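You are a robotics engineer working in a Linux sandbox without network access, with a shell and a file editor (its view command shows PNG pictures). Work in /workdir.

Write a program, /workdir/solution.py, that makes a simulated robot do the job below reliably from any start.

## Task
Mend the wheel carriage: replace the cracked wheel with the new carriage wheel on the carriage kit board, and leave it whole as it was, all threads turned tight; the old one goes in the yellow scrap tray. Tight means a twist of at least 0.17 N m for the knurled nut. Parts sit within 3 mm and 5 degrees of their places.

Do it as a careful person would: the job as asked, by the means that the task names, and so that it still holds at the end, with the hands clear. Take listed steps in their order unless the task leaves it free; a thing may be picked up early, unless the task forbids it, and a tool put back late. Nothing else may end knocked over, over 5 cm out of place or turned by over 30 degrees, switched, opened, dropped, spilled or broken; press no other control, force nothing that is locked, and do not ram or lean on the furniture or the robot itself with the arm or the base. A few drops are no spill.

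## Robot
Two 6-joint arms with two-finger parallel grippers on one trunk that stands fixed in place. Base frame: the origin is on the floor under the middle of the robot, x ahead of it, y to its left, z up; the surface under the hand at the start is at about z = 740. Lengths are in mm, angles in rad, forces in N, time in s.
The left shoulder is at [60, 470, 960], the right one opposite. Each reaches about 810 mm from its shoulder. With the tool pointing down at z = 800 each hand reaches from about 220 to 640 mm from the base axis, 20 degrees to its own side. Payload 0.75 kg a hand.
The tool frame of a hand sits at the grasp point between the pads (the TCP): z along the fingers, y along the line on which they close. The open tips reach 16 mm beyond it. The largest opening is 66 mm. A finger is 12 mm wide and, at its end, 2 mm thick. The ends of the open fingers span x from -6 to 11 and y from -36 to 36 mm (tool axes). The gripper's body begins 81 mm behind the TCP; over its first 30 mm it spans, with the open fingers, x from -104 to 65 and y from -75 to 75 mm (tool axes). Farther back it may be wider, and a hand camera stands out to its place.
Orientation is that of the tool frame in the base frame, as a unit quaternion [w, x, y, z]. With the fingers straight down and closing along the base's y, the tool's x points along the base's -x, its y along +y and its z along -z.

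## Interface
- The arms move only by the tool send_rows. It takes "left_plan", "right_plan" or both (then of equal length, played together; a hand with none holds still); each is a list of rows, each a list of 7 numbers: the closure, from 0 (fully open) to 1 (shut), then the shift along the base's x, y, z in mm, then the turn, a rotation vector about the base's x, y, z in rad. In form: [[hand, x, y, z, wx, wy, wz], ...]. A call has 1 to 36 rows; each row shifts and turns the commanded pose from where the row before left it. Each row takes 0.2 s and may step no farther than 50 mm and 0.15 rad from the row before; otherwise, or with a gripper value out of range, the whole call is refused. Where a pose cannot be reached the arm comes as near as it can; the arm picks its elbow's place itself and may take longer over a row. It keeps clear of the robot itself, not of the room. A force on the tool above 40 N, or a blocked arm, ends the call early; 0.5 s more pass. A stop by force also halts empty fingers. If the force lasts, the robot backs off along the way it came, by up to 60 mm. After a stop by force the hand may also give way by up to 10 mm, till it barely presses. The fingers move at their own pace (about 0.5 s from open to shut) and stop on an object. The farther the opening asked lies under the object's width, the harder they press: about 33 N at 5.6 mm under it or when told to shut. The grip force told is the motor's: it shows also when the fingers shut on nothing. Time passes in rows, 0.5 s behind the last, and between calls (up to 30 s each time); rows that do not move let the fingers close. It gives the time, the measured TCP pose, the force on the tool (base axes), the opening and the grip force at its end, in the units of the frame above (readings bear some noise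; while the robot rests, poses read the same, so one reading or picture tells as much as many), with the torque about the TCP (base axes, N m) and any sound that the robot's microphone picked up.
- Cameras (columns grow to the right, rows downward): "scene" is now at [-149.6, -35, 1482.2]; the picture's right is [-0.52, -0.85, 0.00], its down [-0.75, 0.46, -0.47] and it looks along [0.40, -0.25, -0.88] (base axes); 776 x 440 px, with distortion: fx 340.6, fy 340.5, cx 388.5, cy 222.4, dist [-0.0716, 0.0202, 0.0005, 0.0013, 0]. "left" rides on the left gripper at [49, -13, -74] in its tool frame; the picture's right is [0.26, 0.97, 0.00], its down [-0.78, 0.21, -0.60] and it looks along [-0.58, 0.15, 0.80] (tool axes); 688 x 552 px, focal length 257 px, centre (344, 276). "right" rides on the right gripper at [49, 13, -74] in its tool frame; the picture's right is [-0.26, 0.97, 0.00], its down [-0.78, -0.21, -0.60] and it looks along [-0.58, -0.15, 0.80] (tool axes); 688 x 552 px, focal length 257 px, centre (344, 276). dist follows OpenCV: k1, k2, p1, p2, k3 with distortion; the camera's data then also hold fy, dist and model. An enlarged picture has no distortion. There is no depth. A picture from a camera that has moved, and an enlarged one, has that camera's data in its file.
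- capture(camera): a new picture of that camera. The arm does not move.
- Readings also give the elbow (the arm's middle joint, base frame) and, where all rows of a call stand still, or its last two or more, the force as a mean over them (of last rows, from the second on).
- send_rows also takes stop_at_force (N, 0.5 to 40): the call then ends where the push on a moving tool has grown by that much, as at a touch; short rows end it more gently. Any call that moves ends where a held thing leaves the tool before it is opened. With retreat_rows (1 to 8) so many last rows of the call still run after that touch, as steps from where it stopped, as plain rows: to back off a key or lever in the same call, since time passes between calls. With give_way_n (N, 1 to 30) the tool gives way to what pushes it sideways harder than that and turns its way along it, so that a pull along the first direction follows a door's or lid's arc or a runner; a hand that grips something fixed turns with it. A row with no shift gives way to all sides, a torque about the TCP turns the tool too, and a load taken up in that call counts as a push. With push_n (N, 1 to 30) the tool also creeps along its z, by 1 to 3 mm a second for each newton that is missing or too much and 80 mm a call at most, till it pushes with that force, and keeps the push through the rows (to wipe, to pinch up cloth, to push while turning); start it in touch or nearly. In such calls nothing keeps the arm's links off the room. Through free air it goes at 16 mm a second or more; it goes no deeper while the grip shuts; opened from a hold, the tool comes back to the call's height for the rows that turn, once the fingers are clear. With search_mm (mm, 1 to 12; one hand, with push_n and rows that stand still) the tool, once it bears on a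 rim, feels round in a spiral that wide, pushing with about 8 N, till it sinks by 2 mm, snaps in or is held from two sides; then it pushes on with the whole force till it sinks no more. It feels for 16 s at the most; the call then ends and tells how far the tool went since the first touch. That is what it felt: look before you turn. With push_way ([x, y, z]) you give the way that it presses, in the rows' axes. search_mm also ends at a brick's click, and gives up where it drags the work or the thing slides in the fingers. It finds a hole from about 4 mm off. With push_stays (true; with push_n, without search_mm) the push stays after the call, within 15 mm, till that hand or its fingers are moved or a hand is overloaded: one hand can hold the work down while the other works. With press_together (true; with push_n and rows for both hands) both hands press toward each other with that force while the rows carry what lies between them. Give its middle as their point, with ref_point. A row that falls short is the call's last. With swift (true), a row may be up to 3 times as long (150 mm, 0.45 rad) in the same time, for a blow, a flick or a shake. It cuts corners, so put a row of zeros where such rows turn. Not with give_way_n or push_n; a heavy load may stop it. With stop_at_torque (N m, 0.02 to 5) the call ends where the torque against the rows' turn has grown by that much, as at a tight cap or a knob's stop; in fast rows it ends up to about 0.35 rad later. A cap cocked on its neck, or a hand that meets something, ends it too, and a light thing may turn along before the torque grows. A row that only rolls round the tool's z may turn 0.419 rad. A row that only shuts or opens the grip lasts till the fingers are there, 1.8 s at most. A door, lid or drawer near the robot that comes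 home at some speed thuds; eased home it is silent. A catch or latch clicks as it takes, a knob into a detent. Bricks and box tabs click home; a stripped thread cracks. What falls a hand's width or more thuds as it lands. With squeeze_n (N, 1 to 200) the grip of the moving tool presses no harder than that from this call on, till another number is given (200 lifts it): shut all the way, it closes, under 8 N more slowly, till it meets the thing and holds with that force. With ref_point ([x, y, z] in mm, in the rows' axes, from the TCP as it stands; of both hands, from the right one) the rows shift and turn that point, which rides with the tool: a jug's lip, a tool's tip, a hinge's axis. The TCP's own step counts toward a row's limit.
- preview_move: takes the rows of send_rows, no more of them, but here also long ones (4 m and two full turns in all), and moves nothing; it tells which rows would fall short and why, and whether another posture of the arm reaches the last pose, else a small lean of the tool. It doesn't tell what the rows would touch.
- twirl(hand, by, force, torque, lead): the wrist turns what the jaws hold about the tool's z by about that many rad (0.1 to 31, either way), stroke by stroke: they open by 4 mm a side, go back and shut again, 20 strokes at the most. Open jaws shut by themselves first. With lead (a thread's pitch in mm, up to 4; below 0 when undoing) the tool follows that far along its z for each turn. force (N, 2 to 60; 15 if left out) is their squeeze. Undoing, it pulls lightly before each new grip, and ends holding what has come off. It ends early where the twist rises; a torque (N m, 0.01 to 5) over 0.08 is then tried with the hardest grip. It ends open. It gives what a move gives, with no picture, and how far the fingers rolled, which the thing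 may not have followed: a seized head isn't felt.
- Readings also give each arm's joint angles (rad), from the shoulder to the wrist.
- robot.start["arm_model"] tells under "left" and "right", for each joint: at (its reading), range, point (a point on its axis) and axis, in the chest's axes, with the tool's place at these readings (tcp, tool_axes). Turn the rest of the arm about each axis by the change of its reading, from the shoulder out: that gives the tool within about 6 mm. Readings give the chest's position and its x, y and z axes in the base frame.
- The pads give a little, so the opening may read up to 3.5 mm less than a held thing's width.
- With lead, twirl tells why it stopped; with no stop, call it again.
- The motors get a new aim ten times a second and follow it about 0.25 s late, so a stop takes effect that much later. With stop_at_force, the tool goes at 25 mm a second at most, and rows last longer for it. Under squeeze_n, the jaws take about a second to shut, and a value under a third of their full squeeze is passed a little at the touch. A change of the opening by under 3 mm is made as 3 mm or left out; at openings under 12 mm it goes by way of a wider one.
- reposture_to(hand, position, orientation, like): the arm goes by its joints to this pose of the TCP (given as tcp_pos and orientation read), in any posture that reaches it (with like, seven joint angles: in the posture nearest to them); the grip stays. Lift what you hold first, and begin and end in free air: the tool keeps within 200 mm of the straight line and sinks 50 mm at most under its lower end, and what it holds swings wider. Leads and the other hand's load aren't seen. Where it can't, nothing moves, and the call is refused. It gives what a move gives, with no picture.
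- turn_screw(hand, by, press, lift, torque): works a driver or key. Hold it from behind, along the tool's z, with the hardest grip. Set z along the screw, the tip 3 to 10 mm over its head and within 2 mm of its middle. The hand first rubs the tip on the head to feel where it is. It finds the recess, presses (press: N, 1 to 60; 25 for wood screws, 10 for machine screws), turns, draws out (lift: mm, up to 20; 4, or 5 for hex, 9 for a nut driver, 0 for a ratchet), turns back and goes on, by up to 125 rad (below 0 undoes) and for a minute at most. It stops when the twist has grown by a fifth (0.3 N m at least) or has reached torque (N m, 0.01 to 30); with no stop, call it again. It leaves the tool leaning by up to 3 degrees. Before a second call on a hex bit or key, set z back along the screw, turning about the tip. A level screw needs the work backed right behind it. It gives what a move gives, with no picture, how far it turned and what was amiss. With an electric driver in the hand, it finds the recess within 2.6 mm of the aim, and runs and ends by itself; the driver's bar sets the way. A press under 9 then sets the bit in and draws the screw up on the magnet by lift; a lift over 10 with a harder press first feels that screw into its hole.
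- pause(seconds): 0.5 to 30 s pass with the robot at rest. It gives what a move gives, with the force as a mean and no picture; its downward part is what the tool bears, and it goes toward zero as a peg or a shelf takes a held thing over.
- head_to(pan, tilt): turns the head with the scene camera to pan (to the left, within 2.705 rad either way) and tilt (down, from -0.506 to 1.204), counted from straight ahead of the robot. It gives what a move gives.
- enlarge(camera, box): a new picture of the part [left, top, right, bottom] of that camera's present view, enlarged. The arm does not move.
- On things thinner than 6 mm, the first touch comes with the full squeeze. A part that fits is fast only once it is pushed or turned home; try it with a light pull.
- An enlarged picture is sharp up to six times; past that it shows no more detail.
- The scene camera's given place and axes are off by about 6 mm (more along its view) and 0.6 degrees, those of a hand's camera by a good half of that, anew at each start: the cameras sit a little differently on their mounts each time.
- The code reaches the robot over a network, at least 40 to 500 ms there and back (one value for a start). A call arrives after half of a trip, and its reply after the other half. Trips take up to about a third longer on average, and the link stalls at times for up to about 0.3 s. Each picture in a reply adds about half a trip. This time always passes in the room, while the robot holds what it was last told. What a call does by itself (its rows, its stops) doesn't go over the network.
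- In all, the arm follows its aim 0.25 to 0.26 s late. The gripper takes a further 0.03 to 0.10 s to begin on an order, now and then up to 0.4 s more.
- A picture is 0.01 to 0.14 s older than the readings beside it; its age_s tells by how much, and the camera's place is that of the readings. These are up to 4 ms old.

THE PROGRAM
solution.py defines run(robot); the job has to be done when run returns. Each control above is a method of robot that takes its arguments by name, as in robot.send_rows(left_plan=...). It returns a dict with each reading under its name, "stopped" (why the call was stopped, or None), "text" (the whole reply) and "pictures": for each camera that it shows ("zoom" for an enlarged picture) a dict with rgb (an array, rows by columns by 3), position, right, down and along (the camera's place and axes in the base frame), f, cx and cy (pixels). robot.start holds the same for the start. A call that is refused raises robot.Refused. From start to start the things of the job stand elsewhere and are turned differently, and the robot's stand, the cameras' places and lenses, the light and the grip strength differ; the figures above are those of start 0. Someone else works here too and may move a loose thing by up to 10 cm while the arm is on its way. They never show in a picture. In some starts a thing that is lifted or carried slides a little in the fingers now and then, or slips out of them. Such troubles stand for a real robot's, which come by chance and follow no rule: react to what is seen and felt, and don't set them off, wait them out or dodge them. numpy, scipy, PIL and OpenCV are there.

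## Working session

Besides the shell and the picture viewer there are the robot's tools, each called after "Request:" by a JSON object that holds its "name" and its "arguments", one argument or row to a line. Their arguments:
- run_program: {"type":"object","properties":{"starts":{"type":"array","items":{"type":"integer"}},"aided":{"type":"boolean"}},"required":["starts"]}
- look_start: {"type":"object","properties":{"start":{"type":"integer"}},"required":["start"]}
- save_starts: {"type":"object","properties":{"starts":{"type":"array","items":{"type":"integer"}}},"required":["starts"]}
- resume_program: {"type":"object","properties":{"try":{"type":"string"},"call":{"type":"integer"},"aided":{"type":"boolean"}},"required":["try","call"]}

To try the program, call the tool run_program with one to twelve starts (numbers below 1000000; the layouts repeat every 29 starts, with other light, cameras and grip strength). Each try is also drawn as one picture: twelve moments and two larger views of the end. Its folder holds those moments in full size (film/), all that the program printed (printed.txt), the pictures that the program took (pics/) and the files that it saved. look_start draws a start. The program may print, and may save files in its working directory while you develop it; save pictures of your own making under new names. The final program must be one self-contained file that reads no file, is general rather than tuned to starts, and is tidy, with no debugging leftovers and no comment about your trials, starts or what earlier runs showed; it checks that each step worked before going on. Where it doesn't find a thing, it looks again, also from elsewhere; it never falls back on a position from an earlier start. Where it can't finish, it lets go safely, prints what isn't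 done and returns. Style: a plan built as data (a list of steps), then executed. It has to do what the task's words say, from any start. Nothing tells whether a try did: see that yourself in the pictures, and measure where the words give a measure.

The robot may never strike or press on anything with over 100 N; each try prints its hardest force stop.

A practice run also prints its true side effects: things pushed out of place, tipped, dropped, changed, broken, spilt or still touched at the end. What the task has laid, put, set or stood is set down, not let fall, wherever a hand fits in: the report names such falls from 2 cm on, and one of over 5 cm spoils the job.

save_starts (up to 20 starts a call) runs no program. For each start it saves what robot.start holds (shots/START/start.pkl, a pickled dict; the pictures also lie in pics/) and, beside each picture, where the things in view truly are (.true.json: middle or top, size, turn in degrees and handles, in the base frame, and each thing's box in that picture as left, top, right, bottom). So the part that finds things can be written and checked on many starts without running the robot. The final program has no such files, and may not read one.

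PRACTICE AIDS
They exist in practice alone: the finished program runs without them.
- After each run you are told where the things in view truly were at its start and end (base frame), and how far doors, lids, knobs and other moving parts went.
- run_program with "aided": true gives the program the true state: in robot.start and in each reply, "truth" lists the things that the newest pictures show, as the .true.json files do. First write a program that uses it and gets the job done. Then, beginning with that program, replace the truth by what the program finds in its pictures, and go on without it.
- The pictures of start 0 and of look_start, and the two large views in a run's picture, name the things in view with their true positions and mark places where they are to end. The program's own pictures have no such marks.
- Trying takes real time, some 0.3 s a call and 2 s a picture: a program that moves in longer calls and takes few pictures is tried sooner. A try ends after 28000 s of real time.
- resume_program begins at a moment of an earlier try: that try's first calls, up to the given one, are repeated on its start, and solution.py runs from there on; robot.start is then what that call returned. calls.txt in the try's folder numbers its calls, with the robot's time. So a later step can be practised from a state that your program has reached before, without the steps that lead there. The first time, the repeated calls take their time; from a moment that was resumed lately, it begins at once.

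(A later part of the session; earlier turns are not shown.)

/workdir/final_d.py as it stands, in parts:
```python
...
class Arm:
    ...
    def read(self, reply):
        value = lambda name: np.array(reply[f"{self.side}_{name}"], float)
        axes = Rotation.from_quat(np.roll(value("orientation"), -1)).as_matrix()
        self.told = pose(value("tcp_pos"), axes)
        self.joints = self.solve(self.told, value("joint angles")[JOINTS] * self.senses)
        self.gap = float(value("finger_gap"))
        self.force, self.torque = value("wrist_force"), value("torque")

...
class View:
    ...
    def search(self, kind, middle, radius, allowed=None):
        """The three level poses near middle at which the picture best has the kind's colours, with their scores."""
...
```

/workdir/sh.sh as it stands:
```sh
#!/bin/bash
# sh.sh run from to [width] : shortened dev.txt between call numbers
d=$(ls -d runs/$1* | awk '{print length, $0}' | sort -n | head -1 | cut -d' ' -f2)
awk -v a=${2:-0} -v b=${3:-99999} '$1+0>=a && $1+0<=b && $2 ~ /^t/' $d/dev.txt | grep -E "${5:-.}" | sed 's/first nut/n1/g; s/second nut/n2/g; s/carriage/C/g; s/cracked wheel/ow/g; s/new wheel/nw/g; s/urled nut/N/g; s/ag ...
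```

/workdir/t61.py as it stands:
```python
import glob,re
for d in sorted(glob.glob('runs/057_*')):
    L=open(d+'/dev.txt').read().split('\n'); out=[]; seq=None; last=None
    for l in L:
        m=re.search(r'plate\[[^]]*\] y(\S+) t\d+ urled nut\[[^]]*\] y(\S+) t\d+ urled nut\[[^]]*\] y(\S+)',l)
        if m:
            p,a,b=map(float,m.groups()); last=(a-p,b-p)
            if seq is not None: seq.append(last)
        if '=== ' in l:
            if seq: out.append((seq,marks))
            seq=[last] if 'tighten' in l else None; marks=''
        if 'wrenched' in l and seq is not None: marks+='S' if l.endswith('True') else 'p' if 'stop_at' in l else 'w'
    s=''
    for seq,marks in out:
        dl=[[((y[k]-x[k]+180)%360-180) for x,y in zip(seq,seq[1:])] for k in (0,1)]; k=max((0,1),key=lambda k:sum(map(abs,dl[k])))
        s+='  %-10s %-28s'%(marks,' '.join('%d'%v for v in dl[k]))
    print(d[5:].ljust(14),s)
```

```bash
cd /workdir && cat src/g_job.py
```

```text
# ---------------------------------------------------------------- the job

WRENCH, NUT_FREE, TIGHT = 0.47, 39.0, 0.17
MARGINS = (0.13, 0.13, 0.1, 0.03, 0.03, 0.03, 0.015, 0.015, 0.0, 0.0)
PERCHES = [TABLE, BOARD, BOARD + WHEEL_SEAT, BOARD + NUT_SEAT, BOARD + STUD_TOP]
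HANDLES = [(*stud, 0) for stud in STUDS]
LEANS, PAD = (0.61, -0.75), np.array([3, 0, TIP - 3])
PALM = np.vstack([fence(85, 75, -81) - [20, 0, 0], fence(68, 35, -60), fence(20, 35, -25)])


class Job(Hands):
    """The steps of the job; each may be begun again from wherever it broke off."""

    home = worker = None

    def look_round(self, _):
        self.survey()

    def draw_near(self, name):
        """Choose the arm for the work and move the carriage to where it reaches both nuts with ease."""
        bench = self.bench
        self.use(self.worker or self.nearest(self.place(name)))
        self.find(name)
        place = bench.places[name]
        able = [arm for arm in self.arms if arm is self.arm or arm.span(place[:3, 3]) < FULL_REACH]
        spots = {arm: bench.free_spot(name, place, [arm], EASY_REACH, HANDLES) for arm in able}
        if self.worker is None:
            self.home = place
            handy = self.nearest(self.place("new wheel"))
            self.worker = min(able, key=lambda arm: spots[arm][0] + 50 * (arm is not handy))
        self.use(self.worker)
        self.robot.say('worker', self.worker.side, spots[self.worker][0], self.home[:3, 3], spots[self.worker][1][:3, 3])
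        if spots[self.worker][0] > 15:
            self.take(name)
            self.put(spots[self.worker][1])
            self.see(name)

    def set_aside(self):
        name, aside = self.held, pose((0, np.sign(self.arm.shoulder[1]) * 60, 0))
        turns = (0, -0.4, 0.4, -0.8, 0.8) if oblong(name) else (0,)
        self.set_down(aside @ self.place(name), [self.arm], EASY_REACH + 10, turns)
        self.see(name)

    def wrench(self, way, **options):
        """Turn the held nut a little and slowly, with the carriage pressed on the board so that it stays."""
        arm = self.arm
        arm.press(6)
        stopped = arm.roll(arm.aim[5] + way * WRENCH, 0.06, **options)["stopped"]
        self.robot.say('wrenched', '%.2f' % arm.joints[5], arm.force, arm.torque, options, bool(stopped))
        return bool(stopped)

    def stroke(self, way, warily=False):
        """Turn the held nut as far as the wrist goes; tell whether it stuck."""
        arm = self.arm
        arm.press(7 if warily else 3)
        stopped = arm.roll(way * STROKE, 0.16 if warily else 0.41, stop_at_torque=0.12)["stopped"]
        self.robot.say('rolled', '%.2f' % arm.joints[5], arm.force, arm.torque)
        return bool(stopped)

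    def regrip(self, way):
        arm, name = self.arm, self.held
        arm.press(0)
        self.release()
        if arm.adrift:
            self.close_in(name, -way * STROKE)
        else:
            arm.roll(-way * STROKE)
            self.centre_on(name, -way * STROKE)
        self.robot.say(self.robot.tr('plate', 'nut'))

    def comes_off(self, name):
        """Pull lightly on the held nut, and tell whether it has left its thread."""
        arm = self.arm
        arm.press(0)
        start = arm.tool[2, 3]
        for _ in range(3):
            if arm.tool[2, 3] < start + 5:
                arm.nudge(np.array([0, 0, 7.0]), free=False)
        self.see("carriage")
        if self.height(name) > NUT_FREE + 2.5:
            return True
        self.lower(self.place(name)[2, 3] + start - arm.tool[2, 3])
        return False

    def take_off_nut(self, name):
        if name not in self.bench.fitted:
            return self.take_off(name)
        self.use(self.worker)
        self.close_in(name, STROKE)
        stuck = True
        for stroke in range(16):
            height = self.height(name)
            self.pinch(name)
            if stuck and height < NUT_SEAT + 2.5:
                self.wrench(-1)
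            stuck = self.stroke(-1)
            if (height > NUT_FREE - 0.9 or stroke >= 6) and self.comes_off(name):
                self.lift()
                return self.set_aside()
            self.regrip(-1)
        raise Trouble(f"the {name} does not come off")

    def take_off(self, name):
        self.use(self.arm_for(self.place(name), FULL_REACH))
        if name not in self.bench.fitted:
            self.find(name)
            if self.bench.lies_free(name):
                return
        self.take(name)
        self.set_aside()

    def single_out_wheel(self, name):
        """Tell the cracked wheel from the sound ones by its pale, chipped tyre."""
        bench = self.bench
        self.use(self.worker)
        view = self.find(name)
        tyres = [at(bench.places[name], ring(10.3, WHEEL_SEAT + 11, pin)) for pin in PINS]
        darkness = colour_classes(view.sample(view.pixels(tyres)))["dark"].mean(axis=1)
        self.robot.say('dark', darkness)
        if np.diff(np.sort(darkness))[0] < 0.2:
            raise Trouble("no wheel looks cracked")
        bench.seats["cracked wheel"] = bench.seats["new wheel"] = (*PINS[np.argmin(darkness)], WHEEL_SEAT)
        bench.fitted["cracked wheel"] = pose(bench.seats["cracked wheel"])
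        bench.headings[name] = bench.places[name]

    def pass_to(self, arm):
        """Get the held part level into that arm's fingers, if need be by way of the board."""
        name = self.held
        if arm is not self.arm or tilt_of(self.grasp) > 0.1:
            self.set_down(self.place(name), [self.arm, arm], FULL_REACH - 8)
            self.use(arm)
            self.take(name)

    def fetch(self, name):
        self.use(self.arm_for(self.place(name), FULL_REACH))
        self.take(name)
        self.pass_to(self.worker)

    def arm_for(self, frame, reach):
        """The working arm if a pose is within this reach of it, else the nearer one."""
        return self.worker if self.worker.span(frame[:3, 3]) < reach else self.nearest(frame)

    def scrap(self, name):
        bench = self.bench

        def floor():
            tray = bench.places["tray"][:3, 3]
            return pose(tray + (self.arm.shoulder - tray) * [1, 1, 0] * 8 / self.arm.span(tray) + [0, 0, TRAY_FLOOR])

        if bench.gap("tray", self.place(name)[:3, 3]) > 0:
            self.use(self.arm_for(self.place(name), FULL_REACH))
            self.take(name)
            self.pass_to(self.arm_for(self.place("tray"), FULL_REACH + 70))
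            self.find("tray", lambda: self.hand_for(raised(floor(), 36)))
            self.put(floor())
        view = self.find("tray")
        score = view.search(IN_TRAY, floor()[:3, 3], 55, lambda spots: bench.gap("tray", spots) < -8)[0][0]
        self.robot.say('in tray', score)
        if score < 0.3:
            raise Trouble(f"the {name} is not in the tray")
        bench.forget(name)

    def put_on(self, name):
        if name not in self.bench.fitted:
            self.fetch(name)
            self.slip_on(self.bench.seats[name][2])
            self.release()
            self.arm.nudge(np.array([0, 0, 22.0]))
        else:
            self.use(self.worker)
            self.find(name)
        self.see(name)

    def put_on_nut(self, name):
        if name in self.bench.fitted:
            self.use(self.worker)
            self.close_in(name, -STROKE)
            self.pinch(name)
        else:
            self.fetch(name)
            if not shows_top(self.look(), self.place(name)):
                self.turn_over(name)
                raise Trouble(f"the {name} lay upside down")
            self.slip_on(NUT_FREE, -STROKE)
        for stroke in range(14):
            stuck = self.stroke(1, warily=stroke >= 6 or self.height(name) < NUT_SEAT + 2)
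            self.regrip(1)
            if stuck and self.height(name) < NUT_SEAT + 2:
                return
            self.pinch(name)
        raise Trouble(f"the {name} does not run down")

    def tighten(self, name):
        """Twist a nut till it bears more than is asked; the margin shrinks as long as the fingers slip on it first."""
        self.use(self.worker)
        if norm((self.arm.tool - self.grip_pose(name))[:3, 3]) > 5:
            self.close_in(name, -STROKE)
        for margin in MARGINS:
            self.pinch(name)
            if self.wrench(1, stop_at_torque=TIGHT + margin):
                self.arm.press(0)
                return self.release()
            self.regrip(1)
        raise Trouble(f"the {name} does not bear {TIGHT} N m")

    def put_back(self, name):
        """Stand the carriage where it stood."""
        self.use(self.worker)
        self.find(name)
        home = aligned(self.home, self.place(name))
        moved = inverse(home) @ self.place(name)
        if norm(moved[:2, 3]) > 12 or abs(yaw_of(moved)) > 0.15:
            self.take(name)
            self.put(home)
            self.see(name)

    def check_and_leave(self, _):
        self.use(self.worker)
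        for nut in NUTS:
            self.find(nut)
            self.arm.grip(FULL_GAP)
            self.see(nut)
            self.robot.say('final', nut, self.height(nut))
            if self.height(nut) > NUT_SEAT + 3:
                raise Trouble(f"the {nut} is not down on the cover")
        self.park(self.arm)

    def let_go(self):
        """Free the hand of what it holds; a round part that has rolled over between the pads is stood on its rim."""
        name = self.held
        if name and (self.arm.gap < 5 or self.bench.on_post(name, self.place(name))):
            self.release()
            if name in self.bench.places:
                self.bench.places[name][2, 3] = BOARD
        elif name:
            if name in UPENDED and self.arm.gap < 17:
                self.held, self.grasp = UPENDED[name], pointing_down((0, 0, TIP + 10), np.pi / 2)
            self.lift()
            self.set_aside()

    def suspect_places(self):
        """A test for places where the head's picture has changed since the start, or that it cannot see into."""
        bench, view = self.bench, self.overview(*HEAD_POSES[0])
        mask = (cv2.blur(np.abs(view.image - self.first_image).max(axis=2), (7, 7)) > 22).astype(np.uint8)
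        for name in ("carriage", "tray", "peg"):
            view.paint(mask, at(bench.places[name], slab(*PARTS[name].half, 0, PARTS[name].height)), 1)
        unchanged = 1 - cv2.dilate(mask, np.ones((29, 29)))
        return lambda points: view.shows(view.pixels(points), unchanged) & (bench.inset(points) > -100)

    def sightings(self, view, name, middle, allowed, guesses):
        """The score, name and pose of whatever looks like a lost part near middle, on whatever it may lie."""
        bench, kind = self.bench, PARTS[name].kind
        kind = kind._replace(ground="not " + kind.colours[0][0])
        found = [guess for z in PERCHES for score, guess in view.search(kind, np.r_[middle[:2], z], 105, allowed)
                 if score > kind.least - 0.15]
        yaws, spread = ((0, np.pi), ASLANT) if name == "cover" else ((0, -0.4, 0.4)[:1 + 2 * oblong(name)], LYING)
        fits = [view.fit(guess @ spun(yaw), kind.shapes, spread, 6) for guess in (*guesses, *found) for yaw in yaws]
        fits = [fit for fit in fits if fit.edges >= 24 and (name == "cover" or bench.bears(name, fit.frame[:3, 3]))
                and view.shows(view.pixels(at(fit.frame, kind.shapes[-1].points))[None], view.hidden).mean() > 0.85]
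        self.robot.say('sight', name, middle.round(), [('%.2f/%d' % (f.score, f.edges), f.frame[:3, 3].round().tolist()) for f in sorted(fits, key=lambda f: f.score)[-2:]])
        return [(fit.score, name, fit.frame) for fit in fits]

    def hunt(self, name, last):
        """Look for a part with the hands' cameras: where the head saw it, where it was, then wherever it could be."""
        bench, allowed = self.bench, self.suspect_places()
        grid = square(bench.board[:3, 3], 90, 5.0)
        points = grid[allowed(grid)]
        tiles = (points[:, :2] // 130) @ [1, 100]
        spots = [spot for spot in (self.place(name)[:3, 3], last[:3, 3]) if allowed(spot[None, None])]
        middles = [points[tiles == tile].mean(axis=0) for tile in set(tiles)]
        for spot in sorted(middles, key=lambda middle: norm(middle - last[:3, 3])):
            spots += [spot] * all(norm((spot - other)[:2]) > 50 for other in spots)
        seat = bench.places["carriage"] @ pose(bench.seats[name])
        best = (0.54, None, None)
        for spot, roll in product(spots, (0.0, 1.0, -1.0)):
            self.use(self.arm_for(pose(spot), FULL_REACH + 100))
            self.travel(self.overhead(spot, roll))
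            view = self.look()
            for frame, shapes in bench.lookalikes(name) if name in UPENDED else ():
                view.hide(frame, shapes)
            found = self.sightings(view, name, spot, allowed, [seat, raised(seat, NUT_FREE - NUT_SEAT), flat(last)])
            if name in UPENDED:
                view.hide(bench.places["carriage"], bench.kind("carriage").shapes)
                found += self.sightings(view, UPENDED[name], spot, allowed, [flat(last)])
            best = max([best, *found], key=lambda sighting: sighting[0])
            if best[0] > 0.8:
                break
        if best[1] == name:
            bench.note(name, best[2])
        elif best[1]:
            self.lay_flat(name, best[2])

    def lay_flat(self, name, frame):
        """Move a part that stands on its rim to a free spot, and tip it onto its underside with the finger tips."""
        bench, alias = self.bench, UPENDED[name]
        bench.forget(name)
        bench.note(alias, frame)
        self.use(self.arm_for(frame, FULL_REACH))
        self.take(alias)
        facing = aligned(self.place(alias), self.arm.tool)
        if name in NUTS and shows_top(self.look(), facing @ spun(np.pi) @ standing(NUT_WAIST)):
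            facing = facing @ spun(np.pi)
        self.robot.say('facing', facing[:3, 0] @ self.arm.tool[:3, 0])
        self.grasp = inverse(self.arm.tool) @ facing
        self.set_down(facing, [self.arm], EASY_REACH - 20)
        self.see(alias)
        frame, yaw = self.place(alias), yaw_of(self.arm.tool)
        start, end = (self.arm.stance(at(frame, [x, 0, 19]), yaw) for x in (-26, 10))
        self.arm.grip(4)
        self.travel(raised(start, 20))
        self.arm.reach(start, 1.5, pace=8)
        self.arm.glide(end, pace=3, free=False)
        self.arm.grip(PARTS[name].width + CLEARANCE)
        bench.forget(alias)
        bench.note(name, frame @ pose((15, 0, 0)))

    def turn_over(self, name):
        """Right a held nut whose collar is up: the hand grips it leaning one way and stands it up leaning the other."""
        arm, bench = self.arm, self.bench

        def leaning(middle, roll, lean):
            axes = pointing_down(middle, arm.yaw_for(middle, roll))[:3, :3] @ turn([0, lean, 0])
            return pose(middle - axes @ PAD, axes)

        def room(spot, roll):
            return min(bench.room(at(leaning(spot + [0, 0, 6], roll, lean), PALM), name) for lean in LEANS)

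        spots = [bench.free_spot(name, bench.places["carriage"] @ pose(aside), [arm], EASY_REACH - 30)[1][:3, 3]
                 for aside in ring(180, 0, count=12)]
        spot, roll = max(product(spots, (-1.5, 1.5)), key=lambda choice: room(*choice))
        self.robot.say('turn over', spot, roll, room(spot, roll))
        self.put(pose(spot))
        self.see(name)
        for above in (40, 15, 0, 0):
            arm.reach(raised(leaning(at(self.place(name), [0, 0, 10]), roll, LEANS[0]), above), 1.5, pace=15)
            self.see(name)
        self.pinch(name)
        goal = leaning(spot + [0, 0, 13], roll, LEANS[1])
        self.held, self.grasp = UPENDED[name], inverse(goal) @ level(spot, yaw_of(goal))
        arm.nudge(np.array([0, 0, 20.0]), free=False)
        arm.glide(raised(goal, 20))
        arm.reach(raised(goal, 7), 2.5)
        self.lower(BOARD)
        self.release()
        arm.nudge(np.array([0, 0, 30.0]))
        self.lay_flat(name, level(spot, yaw_of(goal)))

    def recover(self, name):
        """Empty the hand and see anew where things are, most closely the one of the step that failed."""
        self.let_go()
        if UPENDED.get(name) in self.bench.places:
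            self.bench.note(name, self.bench.places.pop(UPENDED[name]))
        last = self.place(name) if name in self.bench.seats else None
        self.survey()
        if last is not None:
            self.hunt(name, last)
            self.use(self.worker)
            with suppress(Trouble):
                self.find("carriage")
            if name in self.bench.places:
                self.bench.note(name, self.place(name))

    def give_up(self):
        """Put down what the hand holds, at worst right where it is, and take the arms away."""
        with suppress(Exception):
            self.let_go()
        if self.held:
            with suppress(Exception):
                self.lower(TABLE)
                self.release()
        for arm in self.arms:
            with suppress(Exception):
                self.park(arm)


# ---------------------------------------------------------------- the plan

Step = namedtuple("Step", "title action thing")
PLAN = [Step("survey the board", Job.look_round, "board"),
        Step("bring the carriage within reach", Job.draw_near, "carriage"),
        Step("take off the first nut", Job.take_off_nut, "first nut"),
        Step("take off the second nut", Job.take_off_nut, "second nut"),
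        Step("take off the cover", Job.take_off, "cover"),
        Step("single out the cracked wheel", Job.single_out_wheel, "carriage"),
        Step("put the cracked wheel in the scrap tray", Job.scrap, "cracked wheel"),
        Step("fit the new wheel", Job.put_on, "new wheel"),
        Step("put the cover back", Job.put_on, "cover"),
        Step("put the first nut back", Job.put_on_nut, "first nut"),
        Step("tighten the first nut", Job.tighten, "first nut"),
        Step("put the second nut back", Job.put_on_nut, "second nut"),
        Step("tighten the second nut", Job.tighten, "second nut"),
        Step("stand the carriage where it stood", Job.put_back, "carriage"),
        Step("look the work over and take the hands away", Job.check_and_leave, "carriage")]
VIEWING_ROLLS = (0.0, 0.0, 0.8, -0.8, 1.4, -1.4)


def carry_out(job, step):
    """Try a step, looking from other sides when it keeps failing; tell whether it worked."""
    for attempt, roll in enumerate(VIEWING_ROLLS):
        job.viewing_roll = roll
        try:
            if attempt:
                job.recover(step.thing)
            step.action(job, step.thing)
            return True
        except Exception as trouble:
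            job.robot.say('TROUBLE', trouble)
            print(f"Trying to {step.title}: {trouble}")
    return False


def run(robot):
    job = Job(robot)
    for done, step in enumerate(PLAN):
        if not carry_out(job, step):
            job.give_up()
            print("Not done:", "; ".join(left.title for left in PLAN[done:]))
            return
    print("The carriage is mended and the cracked wheel lies in the scrap tray.")
```

```bash
cd /workdir && sed -i 's/057_/058_/' t61.py && python3 t61.py; ./sh.sh 058_start150 640 810 220
```

```text
058_start147   
058_start148     ppS        -5 -1                         pppS       -10 0 -1                    
058_start149     ppS        -10 0                         ppS        -10 -1                      
058_start150     pppS       -20 -14 0                     ppppppppppppS -26 -27 -27 -24 -27 -25 -25 -26 -26 -28 -25 -17
058_start151   
058_start152     pppS       -8 -5 0                       pppS       -11 -1 -2                   
058_start153     pppS       -9 0 -1                       pppS       -8 -1 0                     
058_start154     pppS       -8 0 0                        ppppS      -2 -3 -1                    
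640 pick C 0.65 [0.94 0.95 0.94] 388 [416.87 74.89 751.83] moved [-1.65 0.19 0.29] yaw -68.4
640 roll -2.85
644 see C 0.95/292 [-0.47 -0.94 0.33] [-0.2 -0.7 0.] n2 0.87/77 [0.41 0.36 0.5] [-0. 0. -0.] local [47.82 0.52 34.19]
646 see C 0.96/270 [-0.17 0.14 -0.84] [-0.6 -0.5 0.2] n2 0.82/84 [0.32 0.22 -0.05] [-0. 0. 0.5] local [47.92 0.38 34.13]
646 P[415, 71, 776] y-68.0 t0 N[397, 115, 792] y-80.0 t0 N[434, 27, 793] y-114.0 t0
646 === step 12 tighten the n2
647 pinch n2 23.2 [0.73 0. 19.79]
649 wrenched -2.41 [1.2 -2.2 10.5] [0.02 -0.13 0.11] {'stop_at_torque': 0.30000000000000004} False
653 see C 0.97/288 [0.19 -0.06 0.52] [-0.5 -0.5 -0.2] n2 0.84/83 [0.45 0.23 -0.75] [-0. 0. -0.3] local [47.95 0.5 34.19]
654 P[415, 71, 776] y-68.0 t0 N[397, 115, 792] y-80.0 t0 N[434, 27, 793] y-140.0 t0
655 pinch n2 22.8 [0.67 0. 21.29]
657 wrenched -2.38 [-2.3 0.9 9.9] [0.03 -0.35 0.09] {'stop_at_torque': 0.30000000000000004} False
661 see C 0.96/291 [-0.03 0.02 0.06] [-0.6 -0.5 0.] n2 0.78/79 [0.47 0.16 -0.22] [-0. 0. 0.9] local [48.02 0.5 34.17]
662 P[415, 71, 776] y-68.0 t0 N[397, 115, 792] y-80.0 t0 N[434, 27, 793] y-167.0 t0
663 pinch n2 23.0 [-0.97 0. 20.59]
665 wrenched -2.38 [-7.8 6.8 8.2] [-0.11 -0.3 0.12] {'stop_at_torque': 0.27} False
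669 see C 0.95/275 [-0.05 -0.31 -0.18] [-0.6 -0.4 -0.1] n2 0.80/80 [0.41 0.16 -0.] [-0. 0. -0.1] local [48. 0.44 34.08]
670 P[415, 71, 776] y-68.0 t0 N[397, 115, 792] y-80.0 t0 N[433, 26, 793] y166.0 t0
671 pinch n2 23.0 [0.91 0. 19.57]
673 wrenched -2.38 [-0.6 -0.6 8.4] [0.09 -0.29 0.12] {'stop_at_torque': 0.2} False
677 see C 0.95/288 [0.11 0.22 -0.19] [-0.6 -0.6 -0.1] n2 0.83/82 [0.34 0.18 -0.58] [-0. 0. 0.6] local [47.95 0.37 33.91]
677 straighten
683 P[415, 71, 776] y-68.0 t0 N[397, 115, 792] y-80.0 t0 N[433, 27, 792] y142.0 t0
684 pinch n2 22.8 [-0.7 0. 20.75]
686 wrenched -2.42 [-6.1 7.4 8.6] [0.04 -0.4 0.11] {'stop_at_torque': 0.2} False
690 see C 0.97/280 [0.49 -0.32 0.33] [-0.5 -0.5 0.4] n2 0.81/79 [0.53 0.01 -2.15] [-0. 0. -0.1] local [48.17 0.49 34.26]
691 P[416, 71, 776] y-67.0 t0 N[397, 115, 792] y-80.0 t0 N[434, 26, 792] y116.0 t0
692 pinch n2 23.0 [-0.52 0. 20.5]
694 wrenched -2.38 [3.5 -4.8 11.7] [0.18 0.12 0.1] {'stop_at_torque': 0.2} False
698 see C 0.96/275 [0.3 0.09 -0.03] [-0.5 -0.5 0.4] n2 0.83/81 [0.33 0.21 -0.45] [-0. 0. -0.] local [47.92 0.38 33.71]
699 P[416, 71, 776] y-67.0 t0 N[397, 115, 792] y-79.0 t0 N[435, 26, 792] y91.0 t0
700 pinch n2 23.0 [-1.25 0. 22.19]
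702 wrenched -2.38 [3.4 -4.8 11.] [0.17 0.17 0.09] {'stop_at_torque': 0.185} False
706 see C 0.97/282 [0.42 -0.36 -0.55] [-0.6 -0.5 0.2] n2 0.75/74 [0.44 0.12 0.6] [-0. 0. 0.9] local [48.07 0.45 33.9]
707 P[416, 70, 776] y-67.0 t0 N[397, 114, 792] y-79.0 t0 N[435, 26, 792] y66.0 t0
708 pinch n2 23.2 [-0.27 0. 21.46]
710 wrenched -2.38 [-8.1 8.6 9.1] [0.04 -0.23 0.05] {'stop_at_torque': 0.185} False
714 see C 0.98/286 [0.14 -0.23 0.71] [-0.5 -0.5 -0.] n2 0.79/78 [0.34 0.14 0.01] [0. 0. -0.1] local [48. 0.37 33.71]
715 P[416, 70, 776] y-67.0 t0 N[397, 114, 792] y-79.0 t0 N[435, 26, 792] y40.0 t0
716 pinch n2 22.8 [-0.42 0. 22.09]
718 wrenched -2.39 [2.4 -4.8 12.3] [0.14 0.11 0.12] {'stop_at_torque': 0.17} False
722 see C 0.95/287 [0.18 0.06 -0.15] [-0.6 -0.5 0.1] n2 0.74/73 [0.4 0.1 0.39] [-0. 0. -0.1] local [48.06 0.41 33.7]
722 straighten
723 P[417, 70, 776] y-67.0 t0 N[397, 114, 792] y-79.0 t0 N[436, 26, 792] y14.0 t0
724 pinch n2 22.8 [0.09 0. 18.8]
726 wrenched -2.42 [3.6 -4.5 9.4] [0.19 -0.16 0.06] {'stop_at_torque': 0.17} False
730 see C 1.00/276 [0.14 0.14 0.54] [-0.5 -0.5 0.4] n2 0.76/80 [0.46 0.11 -0.67] [-0. 0. -0.6] local [48.07 0.46 33.72]
731 P[417, 70, 776] y-66.0 t0 N[398, 114, 792] y-79.0 t0 N[436, 26, 792] y-13.0 t0
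731 TROUBLE the n2 does not bear 0.17 N m
736 spot tray [('0.93', [522.0, -97.0]), ('0.42', [486.0, -133.0]), ('0.41', [486.0, -58.0])]
736 spot C [('0.84', [405.0, 65.0]), ('0.19', [432.0, 8.0]), ('0.16', [378.0, 122.0])]
740 sight n2 [437. 30. 787.] [('1.00/65', [436.0, 31.0, 787.0]), ('1.00/65', [436.0, 31.0, 787.0])]
740 sight upended n2 [437. 30. 787.] []
742 pick C 0.74 [0.89 0.89 0.88] 394 [417.22 74.13 752.] moved [-0.89 0.79 -0.38] yaw -67.0
744 pick C 0.73 [0.93 0.93 0.92] 384 [416.85 75.22 752.23] moved [-0.37 1.09 0.23] yaw -67.3
744 roll -2.85
747 see C 0.96/298 [1.3 -2.13 0.03] [-0.3 -0.6 0.2] n2 0.84/76 [0.34 0.27 -0.15] [-0. 0. -0.5] local [47.88 0.42 33.64]
754 see C 0.97/273 [-0.37 0.18 -0.29] [-0.6 -0.4 0.1] n2 0.83/85 [0.29 0.17 -0.17] [-0. 0. -0.9] local [47.96 0.33 33.47]
756 pinch n2 23.0 [-0.05 0. 18.76]
758 wrenched -2.42 [-0.5 -0.3 11.3] [0.14 -0.08 0.21] {'stop_at_torque': 0.30000000000000004} False
762 see C 0.99/271 [0.3 0.07 -0.39] [-0.5 -0.5 -0.2] n2 0.78/82 [0.39 0.17 0.39] [-0. 0. 0.3] local [47.99 0.43 33.55]
763 P[417, 70, 776] y-66.0 t0 N[398, 114, 792] y-78.0 t0 N[436, 26, 792] y-38.0 t0
764 pinch n2 23.0 [0.22 0. 16.78]
766 wrenched -2.39 [-3.1 2.7 9.1] [0.06 -0.03 0.4] {'stop_at_torque': 0.30000000000000004} False
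770 see C 1.00/274 [0.29 0.27 0.52] [-0.4 -0.6 -0.] n2 0.80/83 [0.35 0.19 0.78] [-0. 0. 0.7] local [47.97 0.4 33.52]
771 P[417, 70, 776] y-66.0 t0 N[398, 114, 792] y-78.0 t0 N[436, 26, 792] y-55.0 t0
772 pinch n2 22.8 [0.87 0. 16.96]
774 TXT send_rows stopped in row 3 (left hand): the torque grew by the amount asked; the commanded pose is now the measured one
774 wrenched -2.77 [-7.6 9.9 -0.4] [-0.11 -0.03 -0.18] {'stop_at_torque': 0.27} True
776 === step 13 stand the C where it stood
781 pick C 0.74 [0.91 0.9 0.89] 394 [418.25 74.42 751.64] moved [-0.12 0.81 -0.47] yaw -65.8
783 pick C 0.78 [0.87 0.87 0.87] 362 [418.26 74.4 751.91] moved [0.01 -0.02 0.27] yaw -65.8
783 roll 0.0
786 see C 0.81/382 [-0.34 0.56 -0.21] [-0.1 -0.4 0.4]
788 see C 0.69/330 [-0.89 1.14 0.16] [-0.4 0. 0.]
790 pinch C 13.1 [-0.86 0. 52.29]
792 see C 0.70/316 [0.44 -0.54 -0.17] [-0.1 -0.2 -0.1]
795 see C 0.68/309 [-0.01 -0.65 -0.09] [-0.8 0.1 0.]
797 put C [-1.03 -0.06 -0.82] [-2.5 1.5 -5.3]
800 see C 0.81/385 [0.48 -0.36 -0.84] [-0.1 -0.7 0.]
800 === step 14 look the work over and take the hands away
802 pick C 0.90 [0.94 0.94 0.94] 380 [463.49 57.06 750.71] moved [-0.72 -0.45 -0.86] yaw -106.2
804 see C 0.99/318 [0.14 0.11 0.63] [-0.2 -0.3 -0.] n1 0.94/67 [0.13 0.23 1.5] [-0. -0. 0.1] local [-48.25 0.07 33.89]
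804 final n1 33.89187670922752
806 pick C 0.93 [0.97 0.98 0.97] 406 [464.22 57.2 752.07] moved [0.58 0.03 0.73] yaw -106.4
808 see C 0.98/353 [-0.13 0.05 0.2] [0.1 -0.2 0.1] n2 1.00/55 [0.25 0.51 -0.02] [-0. 0. 0.3] local [47.44 0.1 33.5]
808 final n2 33.49997940767855
809 === end
```

```bash
cd /workdir && ./sh.sh 058_start150 560 647 200 "rolled|TXT|===|P\[|local" | cut -c1-170; cat src/b_arm.py
```

```text
581 see n2 0.56/42 [-0.13 -0.03 -0.09] [0. -0.1 -0.2] C 1.00/219 [0.33 0.17 0.2] [-0.5 -0.9 -0.1] local [49.68 0.39 51.83]
583 see n2 0.69/52 [0.01 0.05 -0.13] [0.2 0.1 0.3] C 1.00/231 [-0.15 0.1 0.17] [-0.4 -0.9 -0.1] local [47.89 0.53 48.5]
585 see n2 0.89/67 [0.16 -0.31 0.45] [0.1 0.1 -0.2] C 0.99/241 [-0.25 0.1 -0.16] [-0.3 -0.8 -0.] local [46.97 0.14 42.31]
589 see n2 0.84/62 [-0.65 0.99 -1.43] [-0.5 -0.3 0.2] C 0.97/231 [0.08 0.08 0.02] [-0.3 -0.9 -0.] local [46.03 -0.18 37.12]
591 rolled 2.84 [-2.6 2.7 5.4] [-0.04 -0.16 0.08]
595 see C 0.95/247 [-1.45 -1.4 -0.12] [-0.3 -0.7 1.9] n2 0.80/82 [0.32 0.55 2.93] [-0. 0. 0.] local [47.54 0.45 37.81]
599 rolled 2.85 [-0.4 0.3 6.5] [0.18 -0.08 0.07]
603 see C 0.97/241 [0.11 0.01 0.1] [-0.2 -0.8 0.4] n2 0.80/86 [0.47 0.44 1.49] [-0. 0. 0.] local [47.67 0.56 37.1]
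609 rolled 2.83 [-7.3 5.5 6.1] [-0.03 -0.2 0.07]
613 see C 0.97/234 [-0.54 -0.57 -0.13] [-0.3 -0.7 0.9] n2 0.82/84 [0.43 0.38 1.1] [-0. 0. -0.3] local [47.73 0.51 36.38]
617 rolled 2.83 [-2.7 2. 2.6] [-0.07 -0.11 0.04]
621 see C 1.00/259 [-3.85 -4.52 -0.96] [-0.9 -0.4 6.] n2 0.82/84 [0.3 0.21 0.85] [-0. 0. 0.5] local [47.91 0.36 35.69]
625 rolled 2.84 [1. -1. 7.] [0.26 -0.03 0.05]
629 see C 0.96/272 [-1.09 -1.49 0.1] [-0.6 -0.5 1.4] n2 0.85/85 [0.29 0.26 0.4] [-0. 0. 0.1] local [47.86 0.36 34.67]
633 TXT send_rows stopped in row 27 (left hand): the torque grew by the amount asked; the commanded pose is now the measured one
633 rolled 1.19 [-6.7 6.9 -0.1] [-0.28 -0.24 -0.21]
644 see C 0.95/292 [-0.47 -0.94 0.33] [-0.2 -0.7 0.] n2 0.87/77 [0.41 0.36 0.5] [-0. 0. -0.] local [47.82 0.52 34.19]
646 see C 0.96/270 [-0.17 0.14 -0.84] [-0.6 -0.5 0.2] n2 0.82/84 [0.32 0.22 -0.05] [-0. 0. 0.5] local [47.92 0.38 34.13]
646 === step 12 tighten the n2

# ---------------------------------------------------------------- arms

JOINTS = [0, 1, 3, 4, 5, 6]
FRICTION = np.array([5.5, 13.5, 8.0, 2.0, 2.0, 4.0]) * 1e-3
STIFFNESS = np.array([200.0, 220.0, 220.0, 80.0, 80.0, 16.0])
AIM_NOISE = np.array([1.2, 2.5, 4.5, 1.5, 2.5, 2.5]) * 1e-3
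FULL_GAP, TIP, WRIST = 66.0, 15.4, 200.0
EASY_REACH, FULL_REACH, ARM_LENGTH, STROKE = 555.0, 590.0, 602.0, 2.85


class Arm:
    """One arm, steered by its joints so that their sag and friction can be allowed for."""

    def __init__(self, robot, side):
        self.robot, self.side = robot, side
        start = robot.start
        model = start["arm_model"][side]
        chest = pose(start["chest position"], np.array(start["chest axes"]).T)
        self.home = chest @ pose(model["tcp"], turn(turn_of(np.array(model["tool_axes"]).T)))
        axes = (np.array(model["axis"]) @ chest[:3, :3].T)[JOINTS]
        self.senses = np.r_[np.ones(5), np.sign(axes[5] @ self.home[:3, 2])]
        self.axes = axes * (self.senses / norm(axes))[:, None]
        self.zero = np.array(model["at"])[JOINTS] * self.senses
        self.pivots = at(chest, model["point"])[JOINTS]
        self.shoulder = self.pivots[1]
        self.skew, self.shift = np.eye(3), np.zeros(3)
        self.opening, self.held_gap, self.mount, self.calibrated = FULL_GAP, None, None, False
        self.read(start)
        self.aim, self.adrift = self.joints.copy(), True
        self.drag = np.c_[np.zeros(6), FRICTION]
        self.doubt = np.array([np.diag([4 * f * f, 0.03 * f * f]) for f in FRICTION])

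    def forward(self, joints):
        frame, axes, pivots = np.eye(4), [], []
        for axis, pivot, angle in zip(self.axes, self.pivots, joints - self.zero):
            axes.append(frame[:3, :3] @ axis)
            pivots.append(at(frame, pivot))
            spin = turn(axis * angle)
            frame = frame @ pose(pivot - spin @ pivot, spin)
        tool = frame @ self.home
        return tool, np.vstack([np.cross(axes, tool[:3, 3] - pivots).T, np.transpose(axes)])

    def solve(self, goal, seed):
        joints = seed.copy()
        for _ in range(60):
            tool, jacobian = self.forward(joints)
            miss = np.r_[goal[:3, 3] - tool[:3, 3], turn_of(goal[:3, :3] @ tool[:3, :3].T)]
            if norm(miss[:3]) < 1e-3 and norm(miss[3:]) < 1e-5:
                return joints
            step = np.linalg.solve(jacobian, miss)
            joints += step * min(1.0, 0.3 / np.abs(step).max())
        raise Trouble(f"the {self.side} arm does not reach {goal[:3, 3].round()}")

    def read(self, reply):
        value = lambda name: np.array(reply[f"{self.side}_{name}"], float)
        axes = Rotation.from_quat(np.roll(value("orientation"), -1)).as_matrix()
        self.told = pose(value("tcp_pos"), axes)
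        self.joints = self.solve(self.told, value("joint angles")[JOINTS] * self.senses)
        self.gap = float(value("finger_gap"))
        self.force, self.torque = value("wrist_force"), value("torque")

    @property
    def tool(self):
        """The true pose of the tool, as far as the hand's camera has shown it."""
        return pose(self.told[:3, 3] + self.shift, self.skew @ self.told[:3, :3])

    @property
    def touches(self):
        return self.force[2] > 6

    def span(self, place):
        """How far out from the shoulder a place lies."""
        return norm((place - self.shoulder)[..., :2])

    def yaw_for(self, place, roll=0.0):
        """The tool's yaw over a place with the last joint at this angle."""
        return np.arctan2(*(self.shoulder - place)[1::-1]) - roll

    def stance(self, place, yaw):
        """Tool pose with the finger tips at place: upright, or leaning where the arm is too short for that."""
        lean = np.arcsin(np.clip((self.span(place) - FULL_REACH) / (WRIST + TIP), 0, 0.65))
        outward = turn(np.cross(place - self.shoulder, [0, 0, lean / self.span(place)]))
        axes = outward @ pointing_down(place, yaw)[:3, :3]
        return pose(place - TIP * axes[:, 2], axes)

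    def joints_for(self, goal):
        """The joint values for a pose of the tool, which leans a little outward if the arm is too short for it."""
        place, axes = goal[:3, 3] - self.shift, self.skew.T @ goal[:3, :3]
        for _ in range(20):
            if norm(place - WRIST * axes[:, 2] - self.shoulder) > ARM_LENGTH:
                axes = turn(np.cross(place - self.shoulder, [0, 0, 0.02 / self.span(place)])) @ axes
        joints = self.solve(pose(place, axes), self.joints)
        joints[5] = wrap(joints[5])
        if joints[4] < 0.25:
            raise Trouble(f"the {self.side} wrist would flip over at {goal[:3, 3].round()}")
        return joints

    def send(self, aims, **options):
        """Play joint aims, one a row, unless the robot stops them."""
        lead_in = np.linspace(self.aim, aims[0], int(np.abs(aims[0] - self.aim)[:5].sum() / 0.07) + 2)
        aims = [*lead_in[1:], *aims[1:]]
        for first in range(0, len(aims), 36):
            batch = [self.aim, *aims[first:first + 36]]
            frames = [self.forward(aim)[0] for aim in batch]
            rows = [np.r_[1 - self.opening / FULL_GAP, (frame - last)[:3, 3], turn_of(frame[:3, :3] @ last[:3, :3].T)]
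                    for last, frame in zip(frames, frames[1:])]
            reply = self.robot.send_rows(**{self.side + "_plan": np.array(rows).tolist()}, **options)
            self.aim = batch[-1]
            self.read(reply)
            if reply["stopped"]:
                self.aim, self.adrift = self.joints + self.drag[:, 0], True
                break
        if self.held_gap and abs(self.gap - self.held_gap) > 3:
            self.held_gap = None
            raise Trouble("what the fingers held has slipped")
        if reply["stopped"] and "stop_at_torque" not in options:
            raise Trouble(f"the {self.side} arm was stopped: {reply['stopped']}")
        if "out of reach" in reply["text"]:
            self.adrift = True
            raise Trouble(f"the {self.side} arm fell short of its aim")
        return reply

    def reposture(self, goal):
        """Go to goal by the robot's own means, which also makes the commanded pose known exactly."""
        joints = self.joints_for(goal)
        told = self.forward(joints)[0]
        orientation = np.roll(Rotation.from_matrix(told[:3, :3]).as_quat(), 1)
        like = np.insert(joints * self.senses, 2, 0)
        self.read(self.robot.reposture_to(hand=self.side, position=told[:3, 3].tolist(),
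                                          orientation=orientation.tolist(), like=like.tolist()))
        self.aim, self.adrift = self.solve(told, self.joints), False

    def follow(self, path, free=True):
        """Follow joint values, each aim led by its joint's friction, and come to rest unstrained."""
        sag, friction = self.drag.T
        ways = np.sign(np.diff(path, axis=0)) * (np.ptp(path, axis=0) > 0.5 * AIM_NOISE)
        aims = path[1:] + sag + ways * friction
        self.send([path[0] + sag + 0.7 * ways[0] * friction, *aims, aims[-1], aims[-1], path[-1] + sag])
        if free and not self.adrift and not self.touches and np.abs(path[-1] - self.joints).max() < 0.1:
            self.learn(path, ways[-1], aims[-1])

    def learn(self, path, ways, edge):
        """Update each joint's sag and friction from where it stopped."""
        travel = np.abs(path[-1] - path[0])
        for j, way in enumerate(ways):
            self.doubt[j] += np.diag([1.0, 0.02]) * FRICTION[j] ** 2 * (0.002 + (2 * travel[1:3].max()) ** 2)
            if way:
                seen = np.array([1.0, way])
                gain = self.doubt[j] @ seen / (seen @ self.doubt[j] @ seen + AIM_NOISE[j] ** 2)
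                self.drag[j] += gain * (edge[j] - self.joints[j] - seen @ self.drag[j])
                self.doubt[j] -= np.outer(gain, seen @ self.doubt[j])
        self.drag[:, 1] = np.clip(self.drag[:, 1], 0.5 * FRICTION, 1.6 * FRICTION)

    def glide(self, goal, pace=25.0, free=True):
        """Go straight to goal, at most pace mm a row."""
        end = self.joints_for(goal)
        here, there = self.told[:3, 3], self.forward(end)[0][:3, 3]
        swing = np.abs(end - self.joints)
        count = int(max(norm(there - here) / pace, swing.max() / 0.09, swing[[0, 3, 5]].sum() / 0.11)) + 1
        path = []
        for part in np.linspace(0, 1, count + 1):
            joints = self.joints + part * (end - self.joints)
            path.append(self.solve(pose(here + part * (there - here), self.forward(joints)[0][:3, :3]), joints))
        self.follow(np.array(path), free)

    def nudge(self, shift, spin=0.0, free=True):
        """Make a small move with the shoulder and the wrist alone; they stop most exactly."""
        jacobian = self.forward(self.joints)[1]
        step, used = np.zeros(6), [1, 3, 4, 5]
        step[used] = np.linalg.solve(jacobian[[0, 1, 2, 5]][:, used], [*shift, spin])
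        self.follow(self.joints + np.linspace(0, 1, int(norm(shift) / 3) + 2)[:, None] * step, free)

    def reach(self, goal, within=1.0, pace=25.0):
        """Go to goal and correct till the tool is within so many mm of it sideways."""
        self.glide(goal, pace)
        for _ in range(5):
            miss = goal[:3, 3] - self.tool[:3, 3]
            if norm(miss * [1, 1, 0.7]) < within or self.touches:
                break
            if norm(miss[:2]) > 2.5:
                self.glide(goal, pace)
            else:
                self.nudge(miss, wrap(yaw_of(goal) - yaw_of(self.tool)))

    def press(self, newtons):
        """Bear down with this force on what the tool touches."""
        sag, friction = self.drag.T
        strain = self.forward(self.joints)[1][2] * -newtons / 1000 / STIFFNESS
        strain[1] += np.sign(strain[1]) * friction[1]
        self.send([self.joints + sag + 0.5 * strain, self.joints + sag + strain])

    def grip(self, opening):
        self.opening, self.held_gap = opening, None
        self.send([self.aim])

    def roll(self, angle, pace=0.41, **options):
        """Turn the last joint alone to this angle."""
        angles = np.linspace(self.aim[5], angle, int(abs(angle - self.aim[5]) / pace) + 2)[1:]
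        return self.send([np.r_[self.aim[:5], part] for part in angles], **options)
```

```bash
cd /workdir && cat > t62.py <<'E'
import glob,re,sys
rows=[]
for d in sorted(sum((glob.glob('runs/%s_*'%r) for r in sys.argv[1:]),[])):
    try: L=open(d+'/dev.txt').read().split('\n')
    except Exception: continue
    last=None; pend=None; tight=False
    for l in L:
        if '=== ' in l: tight='tighten' in l; pend=None
        m=re.search(r'plate\[[^]]*\] y(\S+) t\d+ urled nut\[[^]]*\] y(\S+) t\d+ urled nut\[[^]]*\] y(\S+)',l)
        if m:
            p,a,b=map(float,m.groups()); now=(a-p,b-p)
            if pend is not None and last is not None:
                dl=[((y-x+180)%360-180) for x,y in zip(last,now)]
                rows.append((round(max(dl,key=abs)),pend,d[5:]))
            pend=None; last=now
        if tight and 'wrenched' in l and l.endswith('False'):
            v=re.findall(r'\[([^]]*)\]',l)
            pend=float(v[1].split()[2])
rows.sort()
import collections
by=collections.defaultdict(list)
for r,t,d in rows: by[r].append(t)
for r in by: print(r,sorted(by[r]))
E
python3 t62.py 05{4,5,6,7,8} 04{2,3,4,5,6,7,8,9} 05{0,1,2} | cut -c1-420; grep -n "NUT_SEAT" src/d_parts.py | head -3
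```

```text
-28 [0.06]
-27 [0.09, 0.11, 0.12]
-26 [0.05, 0.11, 0.12]
-25 [0.09, 0.1, 0.21]
-24 [0.12]
-20 [0.25]
-17 [0.4]
-15 [0.42, 0.45]
-14 [0.35, 0.36]
-13 [0.36]
-12 [0.26, 0.34]
-11 [0.2, 0.28, 0.33, 0.33, 0.44]
-10 [0.27, 0.31, 0.33, 0.36, 0.41]
-9 [0.18, 0.23, 0.26, 0.31, 0.41, 0.45]
-8 [0.19, 0.27, 0.27, 0.33, 0.33, 0.37, 0.37, 0.45]
-7 [0.29, 0.33, 0.35]
-6 [0.22, 0.22, 0.28, 0.34, 0.35, 0.36]
-5 [0.11, 0.13, 0.21, 0.22, 0.26, 0.36, 0.4, 0.48]
-4 [0.34, 0.37, 0.4]
-3 [0.25, 0.29, 0.38, 0.41, 0.44]
-2 [0.33, 0.33, 0.33, 0.35, 0.36, 0.37]
-1 [0.14, 0.17, 0.21, 0.23, 0.23, 0.23, 0.24, 0.25, 0.26, 0.28, 0.29, 0.32, 0.34, 0.35, 0.35, 0.36, 0.36, 0.37, 0.37, 0.38, 0.39, 0.41, 0.41, 0.42]
0 [0.06, 0.19, 0.23, 0.23, 0.24, 0.26, 0.26, 0.27, 0.3, 0.31, 0.31, 0.32, 0.32, 0.33, 0.33, 0.36, 0.36, 0.36, 0.37, 0.39, 0.4, 0.41, 0.41, 0.41, 0.41, 0.43, 0.43]
1 [0.03, 0.13, 0.17, 0.17, 0.24, 0.28, 0.29, 0.3, 0.36, 0.39]
2 [0.21, 0.38, 0.41]
3 [0.34]
5 [0.22]
7 [0.11]
7:WHEEL_SEAT, COVER_SEAT, NUT_SEAT, PIN_TOP, STUD_TOP, PEG_SEAT = 15.0, 27.0, 33.0, 33.5, 48.0, 8.0
```

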